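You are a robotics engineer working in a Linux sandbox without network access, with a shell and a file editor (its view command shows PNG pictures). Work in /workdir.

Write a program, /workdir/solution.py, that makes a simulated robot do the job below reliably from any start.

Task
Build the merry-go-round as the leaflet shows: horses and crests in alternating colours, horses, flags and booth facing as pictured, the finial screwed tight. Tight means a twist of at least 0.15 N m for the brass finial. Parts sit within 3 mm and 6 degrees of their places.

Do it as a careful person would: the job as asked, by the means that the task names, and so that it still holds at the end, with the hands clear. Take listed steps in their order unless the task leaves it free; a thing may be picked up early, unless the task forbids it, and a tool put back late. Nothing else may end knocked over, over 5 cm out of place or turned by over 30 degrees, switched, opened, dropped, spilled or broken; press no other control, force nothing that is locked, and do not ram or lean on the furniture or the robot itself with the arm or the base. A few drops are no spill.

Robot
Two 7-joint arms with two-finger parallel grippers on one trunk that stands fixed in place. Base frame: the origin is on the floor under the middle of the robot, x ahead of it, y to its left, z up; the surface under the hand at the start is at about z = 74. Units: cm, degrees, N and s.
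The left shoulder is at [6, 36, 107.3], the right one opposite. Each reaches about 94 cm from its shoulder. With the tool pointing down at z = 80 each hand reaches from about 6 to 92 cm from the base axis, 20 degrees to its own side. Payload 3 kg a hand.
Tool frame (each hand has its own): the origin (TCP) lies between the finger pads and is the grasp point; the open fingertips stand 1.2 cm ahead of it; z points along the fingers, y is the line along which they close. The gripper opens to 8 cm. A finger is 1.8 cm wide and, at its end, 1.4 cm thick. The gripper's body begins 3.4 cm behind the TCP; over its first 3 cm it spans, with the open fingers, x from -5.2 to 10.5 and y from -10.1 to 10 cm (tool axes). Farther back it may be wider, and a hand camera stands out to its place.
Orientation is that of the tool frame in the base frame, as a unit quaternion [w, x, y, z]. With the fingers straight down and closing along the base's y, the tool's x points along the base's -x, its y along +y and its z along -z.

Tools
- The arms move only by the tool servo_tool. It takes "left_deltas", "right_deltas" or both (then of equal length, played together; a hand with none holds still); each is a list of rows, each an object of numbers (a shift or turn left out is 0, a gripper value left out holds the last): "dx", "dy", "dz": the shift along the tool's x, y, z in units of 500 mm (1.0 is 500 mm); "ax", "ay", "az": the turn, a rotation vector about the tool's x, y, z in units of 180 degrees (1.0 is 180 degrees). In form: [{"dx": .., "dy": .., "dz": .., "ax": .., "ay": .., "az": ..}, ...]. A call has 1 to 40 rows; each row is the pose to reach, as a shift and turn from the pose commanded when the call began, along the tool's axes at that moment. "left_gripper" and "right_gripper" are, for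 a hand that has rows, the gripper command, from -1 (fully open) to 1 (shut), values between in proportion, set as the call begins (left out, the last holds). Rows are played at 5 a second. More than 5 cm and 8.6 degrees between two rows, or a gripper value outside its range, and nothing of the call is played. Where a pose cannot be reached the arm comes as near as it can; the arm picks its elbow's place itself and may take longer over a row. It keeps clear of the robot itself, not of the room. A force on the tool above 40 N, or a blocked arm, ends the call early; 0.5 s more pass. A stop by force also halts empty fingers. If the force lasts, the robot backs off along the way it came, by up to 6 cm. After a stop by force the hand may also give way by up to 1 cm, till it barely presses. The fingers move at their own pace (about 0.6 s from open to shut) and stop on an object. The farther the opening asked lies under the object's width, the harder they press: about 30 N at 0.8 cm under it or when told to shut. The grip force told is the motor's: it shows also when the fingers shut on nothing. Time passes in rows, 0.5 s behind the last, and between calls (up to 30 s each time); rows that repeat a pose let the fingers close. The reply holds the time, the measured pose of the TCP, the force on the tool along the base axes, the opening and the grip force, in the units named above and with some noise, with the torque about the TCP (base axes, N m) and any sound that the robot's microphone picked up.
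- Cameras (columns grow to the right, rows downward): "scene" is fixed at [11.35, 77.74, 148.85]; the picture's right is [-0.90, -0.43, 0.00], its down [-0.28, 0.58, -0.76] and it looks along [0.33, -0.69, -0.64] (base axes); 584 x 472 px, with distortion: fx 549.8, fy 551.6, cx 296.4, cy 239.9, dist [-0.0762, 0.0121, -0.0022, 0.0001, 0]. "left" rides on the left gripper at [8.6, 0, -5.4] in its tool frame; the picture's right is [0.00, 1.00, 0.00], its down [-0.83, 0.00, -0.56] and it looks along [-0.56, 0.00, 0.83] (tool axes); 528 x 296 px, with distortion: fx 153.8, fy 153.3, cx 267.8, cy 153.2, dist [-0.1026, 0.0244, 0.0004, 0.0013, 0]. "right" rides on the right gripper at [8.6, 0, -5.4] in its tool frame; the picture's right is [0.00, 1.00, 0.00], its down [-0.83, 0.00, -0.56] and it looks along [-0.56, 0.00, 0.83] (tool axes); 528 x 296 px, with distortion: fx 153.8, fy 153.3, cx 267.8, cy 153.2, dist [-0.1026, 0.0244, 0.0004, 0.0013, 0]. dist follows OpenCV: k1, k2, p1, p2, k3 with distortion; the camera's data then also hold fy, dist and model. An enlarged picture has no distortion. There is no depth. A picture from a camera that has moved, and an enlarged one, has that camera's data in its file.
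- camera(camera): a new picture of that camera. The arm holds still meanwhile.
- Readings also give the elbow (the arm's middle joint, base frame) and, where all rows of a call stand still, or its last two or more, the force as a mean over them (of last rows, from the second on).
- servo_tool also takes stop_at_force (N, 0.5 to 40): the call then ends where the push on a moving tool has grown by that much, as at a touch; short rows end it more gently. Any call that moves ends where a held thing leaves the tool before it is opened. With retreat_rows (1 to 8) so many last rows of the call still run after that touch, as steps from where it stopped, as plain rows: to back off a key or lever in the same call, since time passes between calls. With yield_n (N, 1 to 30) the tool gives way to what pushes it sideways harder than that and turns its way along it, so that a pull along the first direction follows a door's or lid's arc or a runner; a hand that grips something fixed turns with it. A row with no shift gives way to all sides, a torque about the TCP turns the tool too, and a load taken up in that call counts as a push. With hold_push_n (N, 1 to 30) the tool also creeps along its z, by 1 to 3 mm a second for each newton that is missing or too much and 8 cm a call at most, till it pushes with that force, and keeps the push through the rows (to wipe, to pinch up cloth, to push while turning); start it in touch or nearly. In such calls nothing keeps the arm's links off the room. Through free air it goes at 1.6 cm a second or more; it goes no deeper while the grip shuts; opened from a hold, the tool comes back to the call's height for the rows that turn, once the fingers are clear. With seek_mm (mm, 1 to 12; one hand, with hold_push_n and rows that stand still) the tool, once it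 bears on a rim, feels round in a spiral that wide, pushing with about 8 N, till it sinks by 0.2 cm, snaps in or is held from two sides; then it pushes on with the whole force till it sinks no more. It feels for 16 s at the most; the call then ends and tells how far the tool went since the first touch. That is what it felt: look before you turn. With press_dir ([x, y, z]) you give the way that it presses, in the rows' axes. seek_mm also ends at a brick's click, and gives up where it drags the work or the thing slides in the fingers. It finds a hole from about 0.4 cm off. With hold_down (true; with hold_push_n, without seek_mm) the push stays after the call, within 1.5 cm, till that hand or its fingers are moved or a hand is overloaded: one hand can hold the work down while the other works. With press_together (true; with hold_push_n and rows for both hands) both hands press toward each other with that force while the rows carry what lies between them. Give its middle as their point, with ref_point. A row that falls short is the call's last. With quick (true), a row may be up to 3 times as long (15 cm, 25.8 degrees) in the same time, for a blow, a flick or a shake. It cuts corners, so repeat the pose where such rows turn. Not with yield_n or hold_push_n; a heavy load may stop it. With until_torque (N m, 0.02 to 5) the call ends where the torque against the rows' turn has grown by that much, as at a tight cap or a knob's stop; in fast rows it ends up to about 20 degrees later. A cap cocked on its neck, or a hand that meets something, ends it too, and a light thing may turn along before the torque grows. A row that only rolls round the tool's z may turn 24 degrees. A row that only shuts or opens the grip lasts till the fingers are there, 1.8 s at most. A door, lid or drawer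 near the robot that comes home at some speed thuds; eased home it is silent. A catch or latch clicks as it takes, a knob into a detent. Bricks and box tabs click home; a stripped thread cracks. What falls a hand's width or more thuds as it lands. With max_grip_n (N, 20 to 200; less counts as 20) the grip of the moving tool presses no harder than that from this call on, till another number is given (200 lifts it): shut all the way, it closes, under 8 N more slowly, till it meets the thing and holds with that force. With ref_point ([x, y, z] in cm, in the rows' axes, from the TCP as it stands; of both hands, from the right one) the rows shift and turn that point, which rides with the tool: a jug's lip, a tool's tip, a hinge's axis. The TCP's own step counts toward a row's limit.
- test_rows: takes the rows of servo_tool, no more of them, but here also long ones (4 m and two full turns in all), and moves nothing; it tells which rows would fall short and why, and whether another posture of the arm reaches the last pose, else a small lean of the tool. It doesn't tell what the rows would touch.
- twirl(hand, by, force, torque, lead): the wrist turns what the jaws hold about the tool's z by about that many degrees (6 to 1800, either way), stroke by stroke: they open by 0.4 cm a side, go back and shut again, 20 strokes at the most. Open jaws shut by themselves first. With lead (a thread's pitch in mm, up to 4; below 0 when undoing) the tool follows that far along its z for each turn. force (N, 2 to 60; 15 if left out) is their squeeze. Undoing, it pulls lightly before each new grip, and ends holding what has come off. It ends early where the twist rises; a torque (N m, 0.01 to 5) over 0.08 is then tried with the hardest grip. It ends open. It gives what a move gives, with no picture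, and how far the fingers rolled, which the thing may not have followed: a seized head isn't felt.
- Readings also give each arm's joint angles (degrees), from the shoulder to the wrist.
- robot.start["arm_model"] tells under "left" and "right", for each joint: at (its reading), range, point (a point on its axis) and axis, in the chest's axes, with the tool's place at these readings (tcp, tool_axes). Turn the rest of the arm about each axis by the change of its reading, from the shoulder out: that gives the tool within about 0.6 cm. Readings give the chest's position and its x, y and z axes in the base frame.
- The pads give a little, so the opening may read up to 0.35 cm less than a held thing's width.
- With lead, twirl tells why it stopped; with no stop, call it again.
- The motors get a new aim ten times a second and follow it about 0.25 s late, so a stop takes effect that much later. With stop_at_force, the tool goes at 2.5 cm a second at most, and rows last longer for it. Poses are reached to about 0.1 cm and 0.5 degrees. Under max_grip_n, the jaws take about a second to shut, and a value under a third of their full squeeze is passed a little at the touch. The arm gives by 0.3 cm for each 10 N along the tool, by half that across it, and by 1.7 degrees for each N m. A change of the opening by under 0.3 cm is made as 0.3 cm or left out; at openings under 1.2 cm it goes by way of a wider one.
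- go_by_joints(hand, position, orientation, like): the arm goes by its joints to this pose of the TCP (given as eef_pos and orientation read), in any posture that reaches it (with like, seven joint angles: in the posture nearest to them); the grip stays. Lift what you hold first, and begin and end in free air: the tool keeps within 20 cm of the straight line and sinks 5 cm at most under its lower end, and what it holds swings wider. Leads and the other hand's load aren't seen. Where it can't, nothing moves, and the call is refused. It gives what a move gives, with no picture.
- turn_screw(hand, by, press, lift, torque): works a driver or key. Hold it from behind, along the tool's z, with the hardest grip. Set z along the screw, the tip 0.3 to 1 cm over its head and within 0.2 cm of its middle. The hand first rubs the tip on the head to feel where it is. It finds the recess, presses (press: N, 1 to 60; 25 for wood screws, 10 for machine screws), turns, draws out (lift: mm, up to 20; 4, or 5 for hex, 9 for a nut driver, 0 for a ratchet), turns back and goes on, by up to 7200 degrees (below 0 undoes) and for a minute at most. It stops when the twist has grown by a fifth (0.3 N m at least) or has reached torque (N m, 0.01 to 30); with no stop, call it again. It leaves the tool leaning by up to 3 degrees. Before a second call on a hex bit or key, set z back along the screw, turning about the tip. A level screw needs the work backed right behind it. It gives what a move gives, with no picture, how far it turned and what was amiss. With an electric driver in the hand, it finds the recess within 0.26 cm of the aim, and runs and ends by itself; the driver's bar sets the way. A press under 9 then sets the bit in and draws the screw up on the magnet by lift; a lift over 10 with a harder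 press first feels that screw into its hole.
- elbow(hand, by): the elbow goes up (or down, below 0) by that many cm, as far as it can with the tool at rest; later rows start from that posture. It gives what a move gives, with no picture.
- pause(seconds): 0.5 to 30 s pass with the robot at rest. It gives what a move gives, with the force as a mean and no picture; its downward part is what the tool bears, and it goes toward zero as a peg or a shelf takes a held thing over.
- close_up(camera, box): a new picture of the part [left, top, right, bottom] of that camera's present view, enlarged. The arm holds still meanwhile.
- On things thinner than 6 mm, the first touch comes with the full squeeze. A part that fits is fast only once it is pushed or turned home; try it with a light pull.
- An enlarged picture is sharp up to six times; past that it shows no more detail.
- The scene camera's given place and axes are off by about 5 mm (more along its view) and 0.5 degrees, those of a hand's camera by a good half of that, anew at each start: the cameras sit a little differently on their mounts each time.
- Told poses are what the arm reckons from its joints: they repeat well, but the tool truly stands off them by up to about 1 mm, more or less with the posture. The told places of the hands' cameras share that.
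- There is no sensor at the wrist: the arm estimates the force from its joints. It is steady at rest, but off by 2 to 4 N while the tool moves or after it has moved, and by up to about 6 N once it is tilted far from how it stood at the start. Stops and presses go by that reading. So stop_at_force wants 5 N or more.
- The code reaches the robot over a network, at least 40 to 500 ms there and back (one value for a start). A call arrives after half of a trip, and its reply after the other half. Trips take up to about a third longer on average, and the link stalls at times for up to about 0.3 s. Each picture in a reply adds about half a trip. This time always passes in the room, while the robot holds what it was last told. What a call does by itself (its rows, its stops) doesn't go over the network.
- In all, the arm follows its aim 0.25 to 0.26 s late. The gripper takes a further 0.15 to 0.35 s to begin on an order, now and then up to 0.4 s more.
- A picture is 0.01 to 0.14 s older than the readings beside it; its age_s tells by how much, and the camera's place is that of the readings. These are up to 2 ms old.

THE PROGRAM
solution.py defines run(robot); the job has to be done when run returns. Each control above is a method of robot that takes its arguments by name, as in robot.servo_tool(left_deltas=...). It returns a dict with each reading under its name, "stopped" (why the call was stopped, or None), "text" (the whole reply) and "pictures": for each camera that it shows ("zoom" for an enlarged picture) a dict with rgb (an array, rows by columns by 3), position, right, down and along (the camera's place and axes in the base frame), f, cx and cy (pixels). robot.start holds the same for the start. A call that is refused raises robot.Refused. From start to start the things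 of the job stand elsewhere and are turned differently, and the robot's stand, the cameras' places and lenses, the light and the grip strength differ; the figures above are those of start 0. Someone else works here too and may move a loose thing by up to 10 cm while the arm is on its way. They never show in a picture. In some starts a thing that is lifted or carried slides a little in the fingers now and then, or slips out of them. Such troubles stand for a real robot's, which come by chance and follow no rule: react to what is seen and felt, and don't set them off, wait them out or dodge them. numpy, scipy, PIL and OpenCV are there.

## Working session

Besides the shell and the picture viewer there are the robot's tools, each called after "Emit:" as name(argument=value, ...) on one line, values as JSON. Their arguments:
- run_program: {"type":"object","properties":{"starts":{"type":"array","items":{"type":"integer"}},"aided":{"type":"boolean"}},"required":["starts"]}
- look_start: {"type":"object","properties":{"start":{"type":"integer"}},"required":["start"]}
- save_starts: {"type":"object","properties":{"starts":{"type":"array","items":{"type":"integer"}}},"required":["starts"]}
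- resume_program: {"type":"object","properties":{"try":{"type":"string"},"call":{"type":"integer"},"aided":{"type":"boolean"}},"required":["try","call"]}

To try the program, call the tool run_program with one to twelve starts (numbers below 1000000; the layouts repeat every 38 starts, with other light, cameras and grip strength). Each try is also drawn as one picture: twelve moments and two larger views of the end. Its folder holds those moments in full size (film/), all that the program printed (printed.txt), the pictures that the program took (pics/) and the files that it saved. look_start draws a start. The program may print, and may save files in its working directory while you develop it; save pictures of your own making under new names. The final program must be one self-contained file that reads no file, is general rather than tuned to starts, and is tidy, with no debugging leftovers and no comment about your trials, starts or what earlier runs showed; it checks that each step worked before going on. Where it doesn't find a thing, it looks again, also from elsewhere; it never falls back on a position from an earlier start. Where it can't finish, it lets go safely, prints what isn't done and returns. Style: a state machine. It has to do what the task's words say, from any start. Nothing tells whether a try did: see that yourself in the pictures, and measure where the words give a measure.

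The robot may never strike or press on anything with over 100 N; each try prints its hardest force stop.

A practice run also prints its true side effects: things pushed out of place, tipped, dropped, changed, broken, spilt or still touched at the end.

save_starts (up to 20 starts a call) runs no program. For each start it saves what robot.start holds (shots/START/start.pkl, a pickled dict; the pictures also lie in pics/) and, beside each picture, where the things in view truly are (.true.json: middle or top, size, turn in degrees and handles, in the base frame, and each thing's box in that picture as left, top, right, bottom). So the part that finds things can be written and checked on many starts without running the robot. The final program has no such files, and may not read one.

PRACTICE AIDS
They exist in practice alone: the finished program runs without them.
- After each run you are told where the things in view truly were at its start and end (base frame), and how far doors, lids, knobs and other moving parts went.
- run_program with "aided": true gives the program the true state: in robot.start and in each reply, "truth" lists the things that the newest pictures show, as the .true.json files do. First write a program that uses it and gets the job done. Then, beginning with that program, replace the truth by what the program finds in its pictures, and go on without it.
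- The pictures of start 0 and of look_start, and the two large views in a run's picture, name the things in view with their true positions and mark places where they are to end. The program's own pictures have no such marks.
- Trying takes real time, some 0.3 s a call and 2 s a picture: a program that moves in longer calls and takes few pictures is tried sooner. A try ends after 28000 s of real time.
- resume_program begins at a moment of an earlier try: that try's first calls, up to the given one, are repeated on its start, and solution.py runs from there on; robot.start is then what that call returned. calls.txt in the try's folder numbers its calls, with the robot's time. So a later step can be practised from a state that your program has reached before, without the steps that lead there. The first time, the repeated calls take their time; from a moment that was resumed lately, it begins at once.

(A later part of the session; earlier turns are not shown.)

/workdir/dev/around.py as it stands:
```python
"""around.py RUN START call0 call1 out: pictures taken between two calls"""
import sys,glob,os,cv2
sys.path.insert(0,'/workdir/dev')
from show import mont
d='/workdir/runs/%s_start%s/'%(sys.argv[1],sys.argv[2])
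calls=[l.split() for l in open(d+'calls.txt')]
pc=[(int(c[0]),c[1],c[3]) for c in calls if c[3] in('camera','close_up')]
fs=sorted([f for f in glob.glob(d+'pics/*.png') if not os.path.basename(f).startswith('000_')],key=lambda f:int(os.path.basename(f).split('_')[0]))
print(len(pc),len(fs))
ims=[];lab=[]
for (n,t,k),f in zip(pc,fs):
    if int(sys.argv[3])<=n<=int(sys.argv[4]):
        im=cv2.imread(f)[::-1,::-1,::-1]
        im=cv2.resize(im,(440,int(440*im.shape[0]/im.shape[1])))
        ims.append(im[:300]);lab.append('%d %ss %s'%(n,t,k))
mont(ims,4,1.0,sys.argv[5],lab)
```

View /workdir/pics/f1.png

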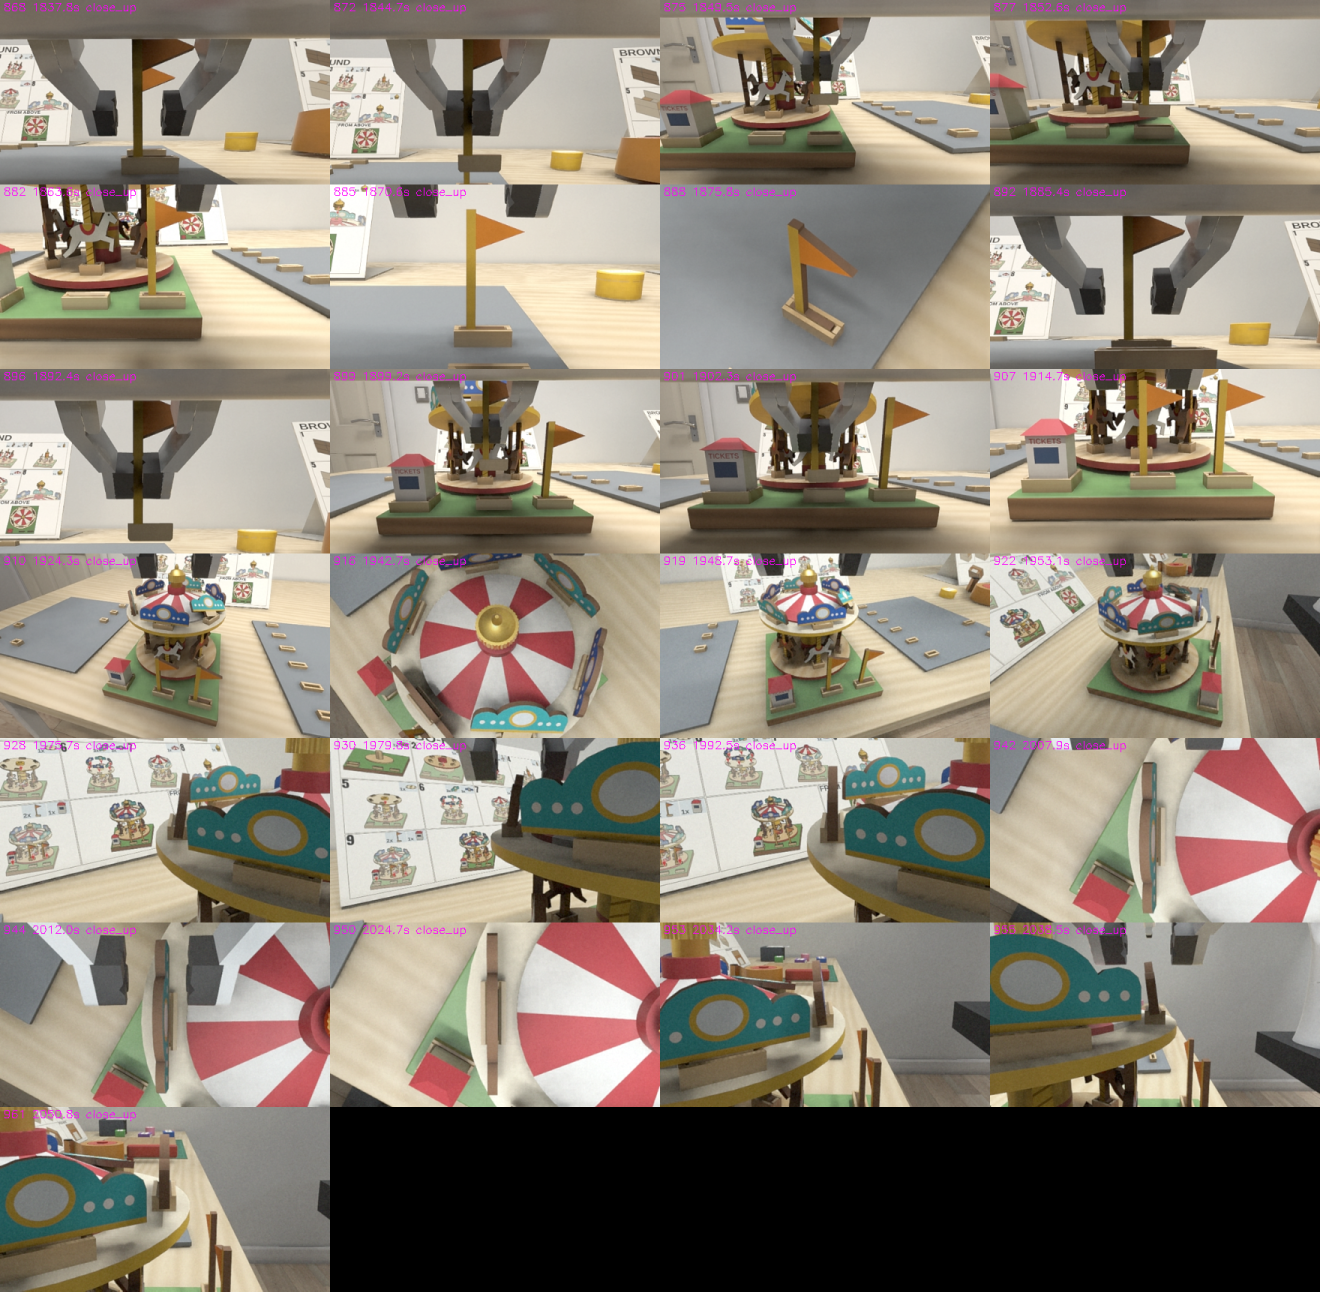

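View /workdir/pics/f2.png

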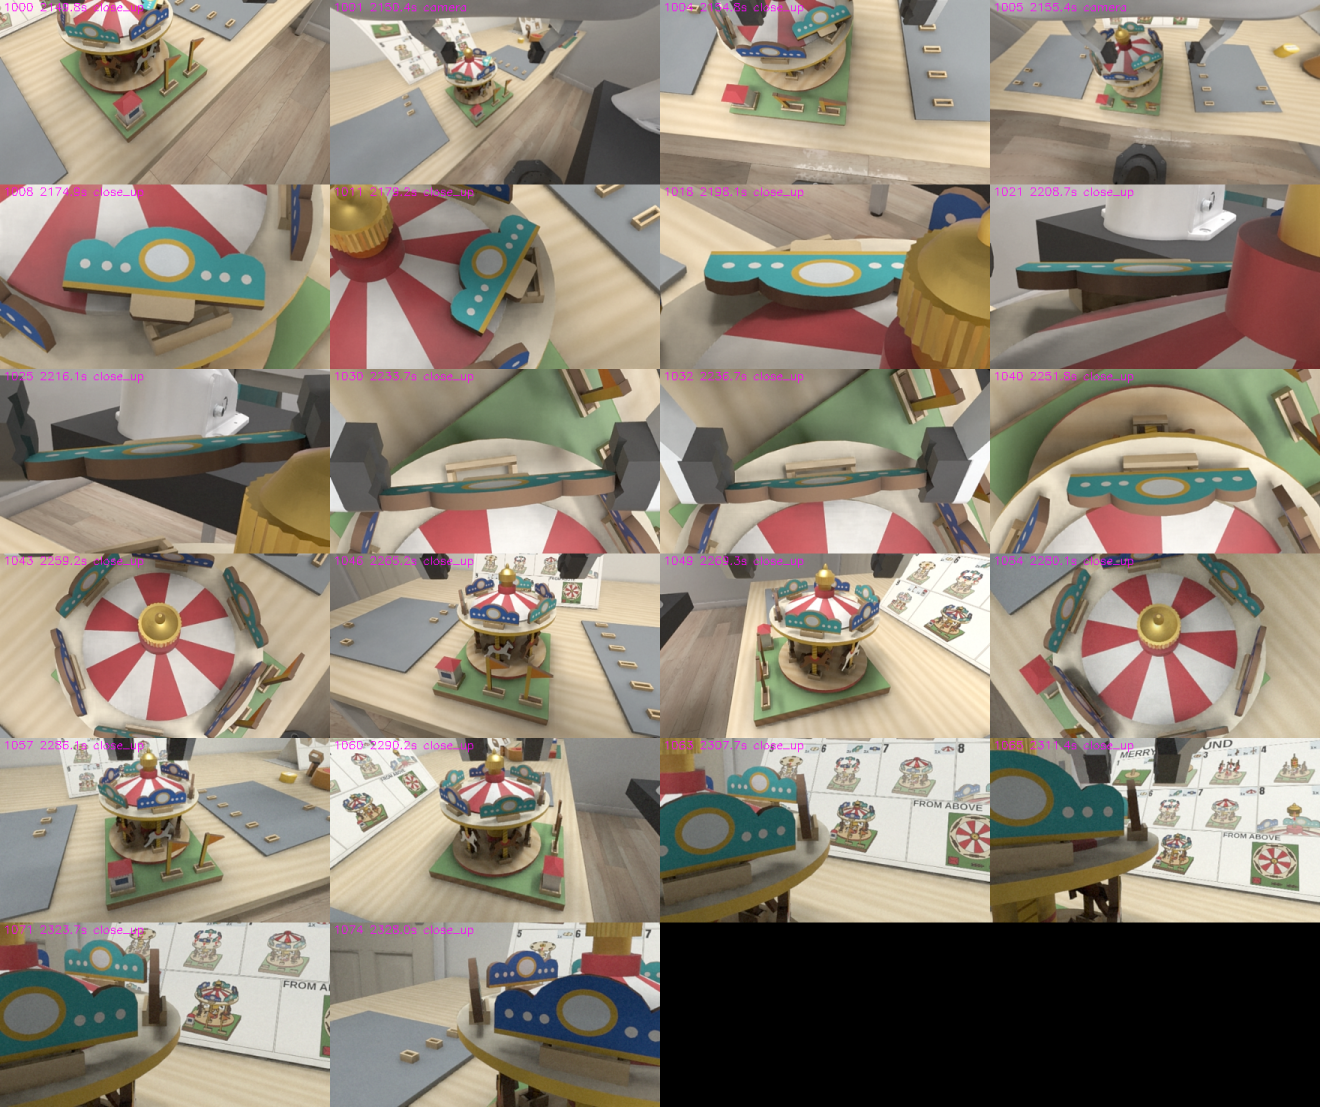

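View /workdir/pics/f3.png

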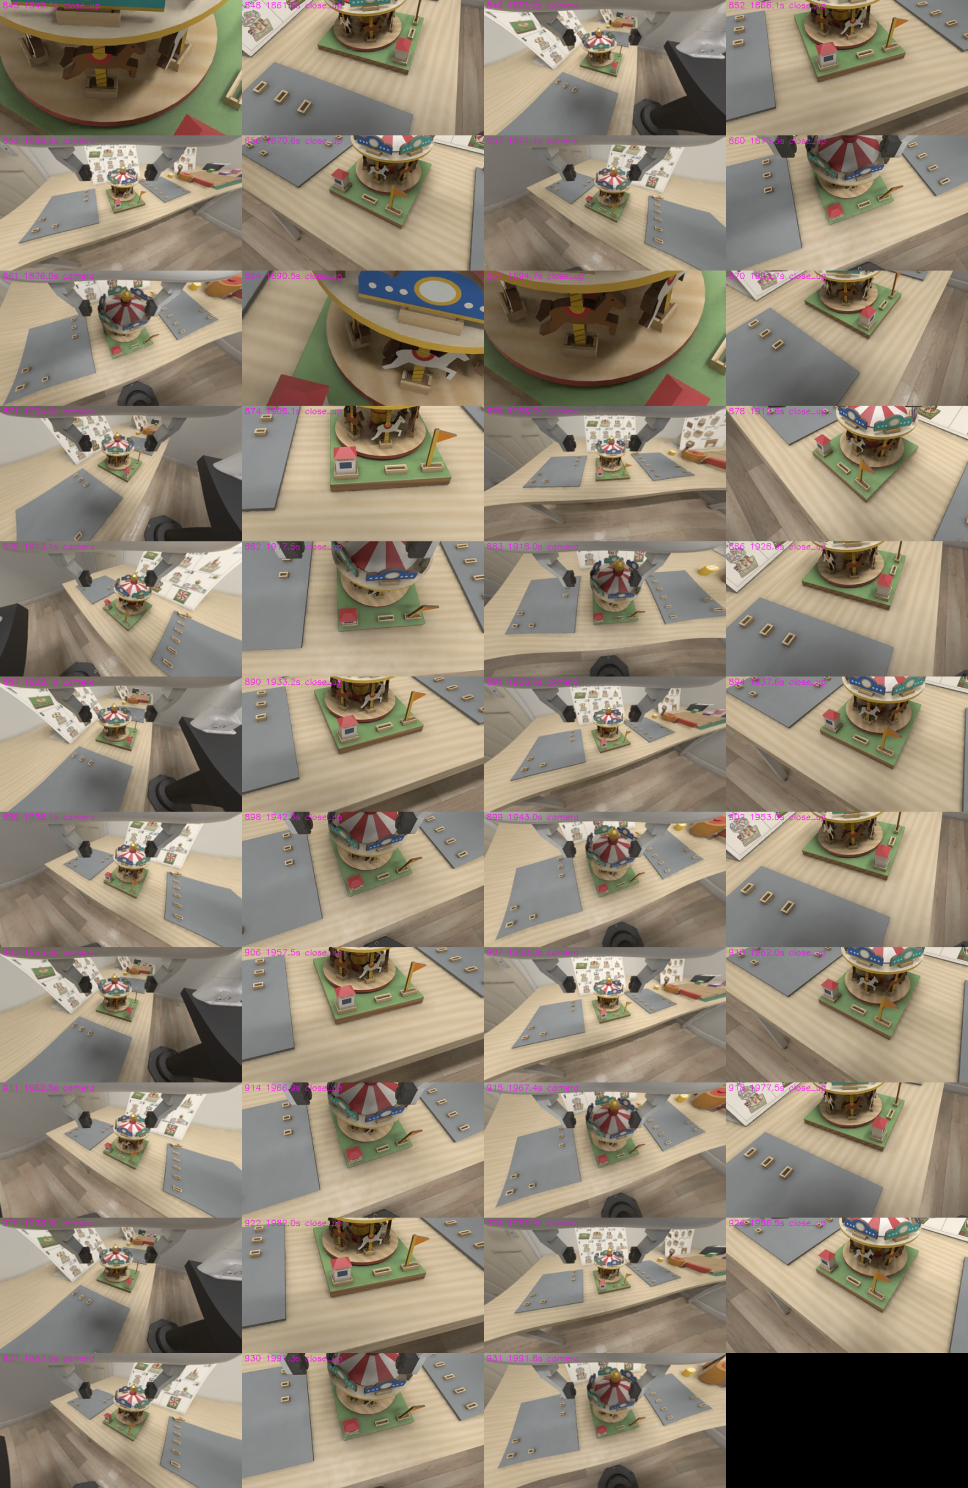

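```bash
cd /workdir && python dev/around.py 058 281 690 868 /tmp/a.png; python - <<'EOF'
import cv2
im=cv2.imread('/tmp/a.png'); cv2.imwrite('/workdir/pics/f3.png',cv2.resize(im,None,fx=0.62,fy=0.62,interpolation=cv2.INTER_AREA))
EOF
grep -n "^FLAG = " -A9 src/15_parts.py; grep -n "def take_stock" -A16 src/40_world.py
```

```text
320 320
269:FLAG = Kind("flag", flag_shape(),
270-            grips=[grip for lean in SLANTS if abs(lean) >= 30 for grip in pole_grips(lean)]
271-            + by_edges(-0.65, 3.2, 0.5, 0.4, STEEP)
272-            + anyhow(0.4, [(-0.65, 3.2, 0.5, 0), (0, 0.47, 2.4, 0), (0.6, 6.1, 3.0, 0), (0.7, 0.47, 0.94, 90)],
273-                     [(0, 0.6), (0.2, 6.1)]),
274-            entry=1.0, holder=FLAG_HOLDER, tilts=(90,), play=((4.5, 0),), doubts=(0, 180))
275-
276-DISCS = PLATFORM, DECK, CANOPY
277-
278-# The kinds of one form, with their number, by the side of the plinth on which they are laid out.
256:    def take_stock(self, kind, views, centre):
257-        """Renews the poses and paints of the loose parts of a kind's form round a centre; forgets those not seen."""
258-        for thing in self.all_of(*family_of(kind)):
259-            if thing.carrier is None and norm((thing.middle - centre)[:2]) < 15:
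260-                if self.locate(thing, views, ROUGH, thing.kind.mistakable(thing.pose)).edges > 0.58:
261-                    thing.kind = self.recognise(thing.kind, thing.pose, views, [thing])
262-                else:
263-                    self.things.remove(thing)
264-
265-    def find_again(self, thing, views):
266-        """Looks for a thing that has been pushed aside with all that rides on it."""
267-        starts = (shift(x, y) @ thing.pose for x, y in sorted(grid((0, -7, 7), (0, -7, 7)), key=norm))
268-        fits = (self.locate(thing, views, (3, 3, 0.1, 0.3, 0.3, 10), [pose], keep=False, tries=3) for pose in starts)
269-        found = next((found for found in fits if found.edges > 0.55), None)
270-        if found:
271-            thing.pose = found.pose
272-        return found is not None
```

View /workdir/pics/f3.png

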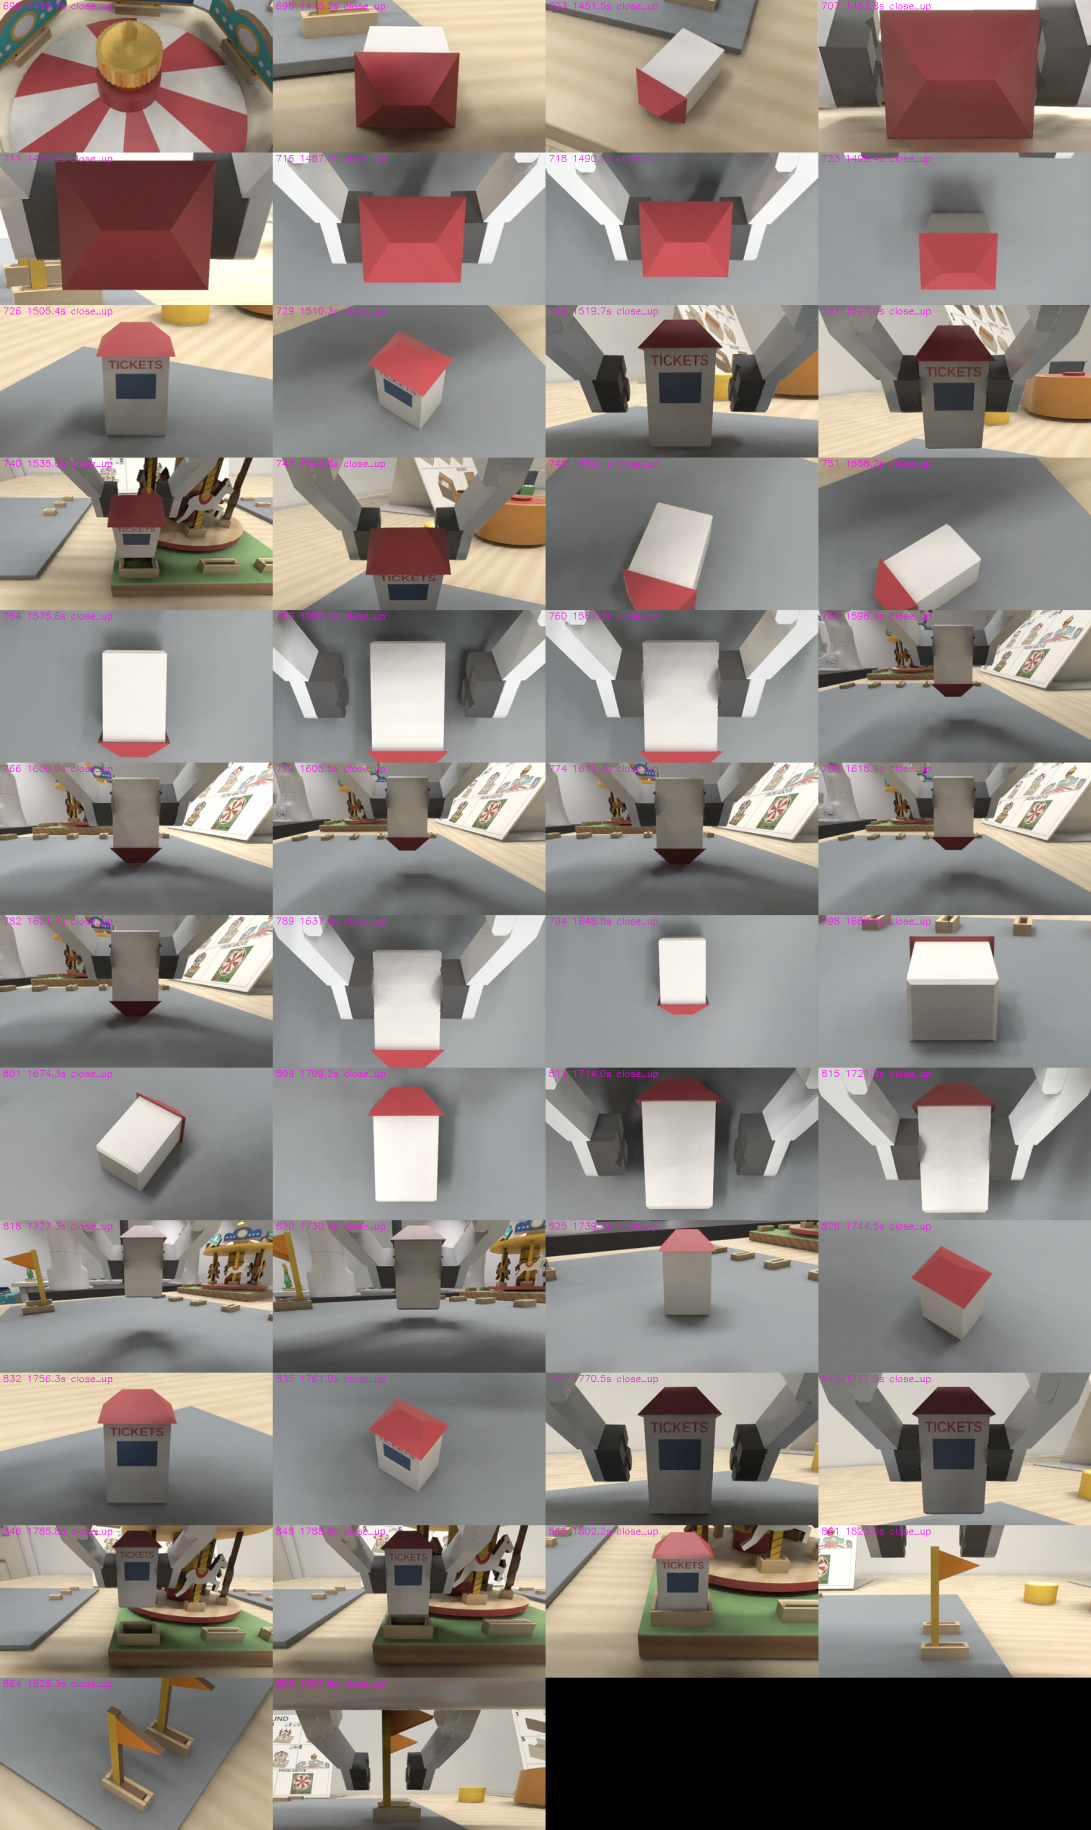

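```bash
cd /workdir && cmp solution.py dev/final_058.py && cmp solution.py runs/058_start299/solution.py && echo "solution.py is the tested build"; grep -n "^import\|^from" solution.py; grep -nci "open(\|pickle\|truth\|start[0-9]" solution.py; grep -n "print(" solution.py
```

```text
solution.py is the tested build
10:from contextlib import suppress
11:from dataclasses import dataclass, field, replace
12:from enum import Enum, auto
13:from functools import cached_property, lru_cache
14:from itertools import islice, product
16:import cv2
17:import numpy as np
18:from scipy.ndimage import gaussian_filter1d, maximum_filter
19:from scipy.spatial import Delaunay, cKDTree
20:from scipy.spatial.transform import Rotation
0
1961:                print(f"Cannot go on from {state.name}: {fault!r}")
1967:        print("Not done: " + ", ".join(undone) if undone else "The merry-go-round is built and its finial is tight.")
```

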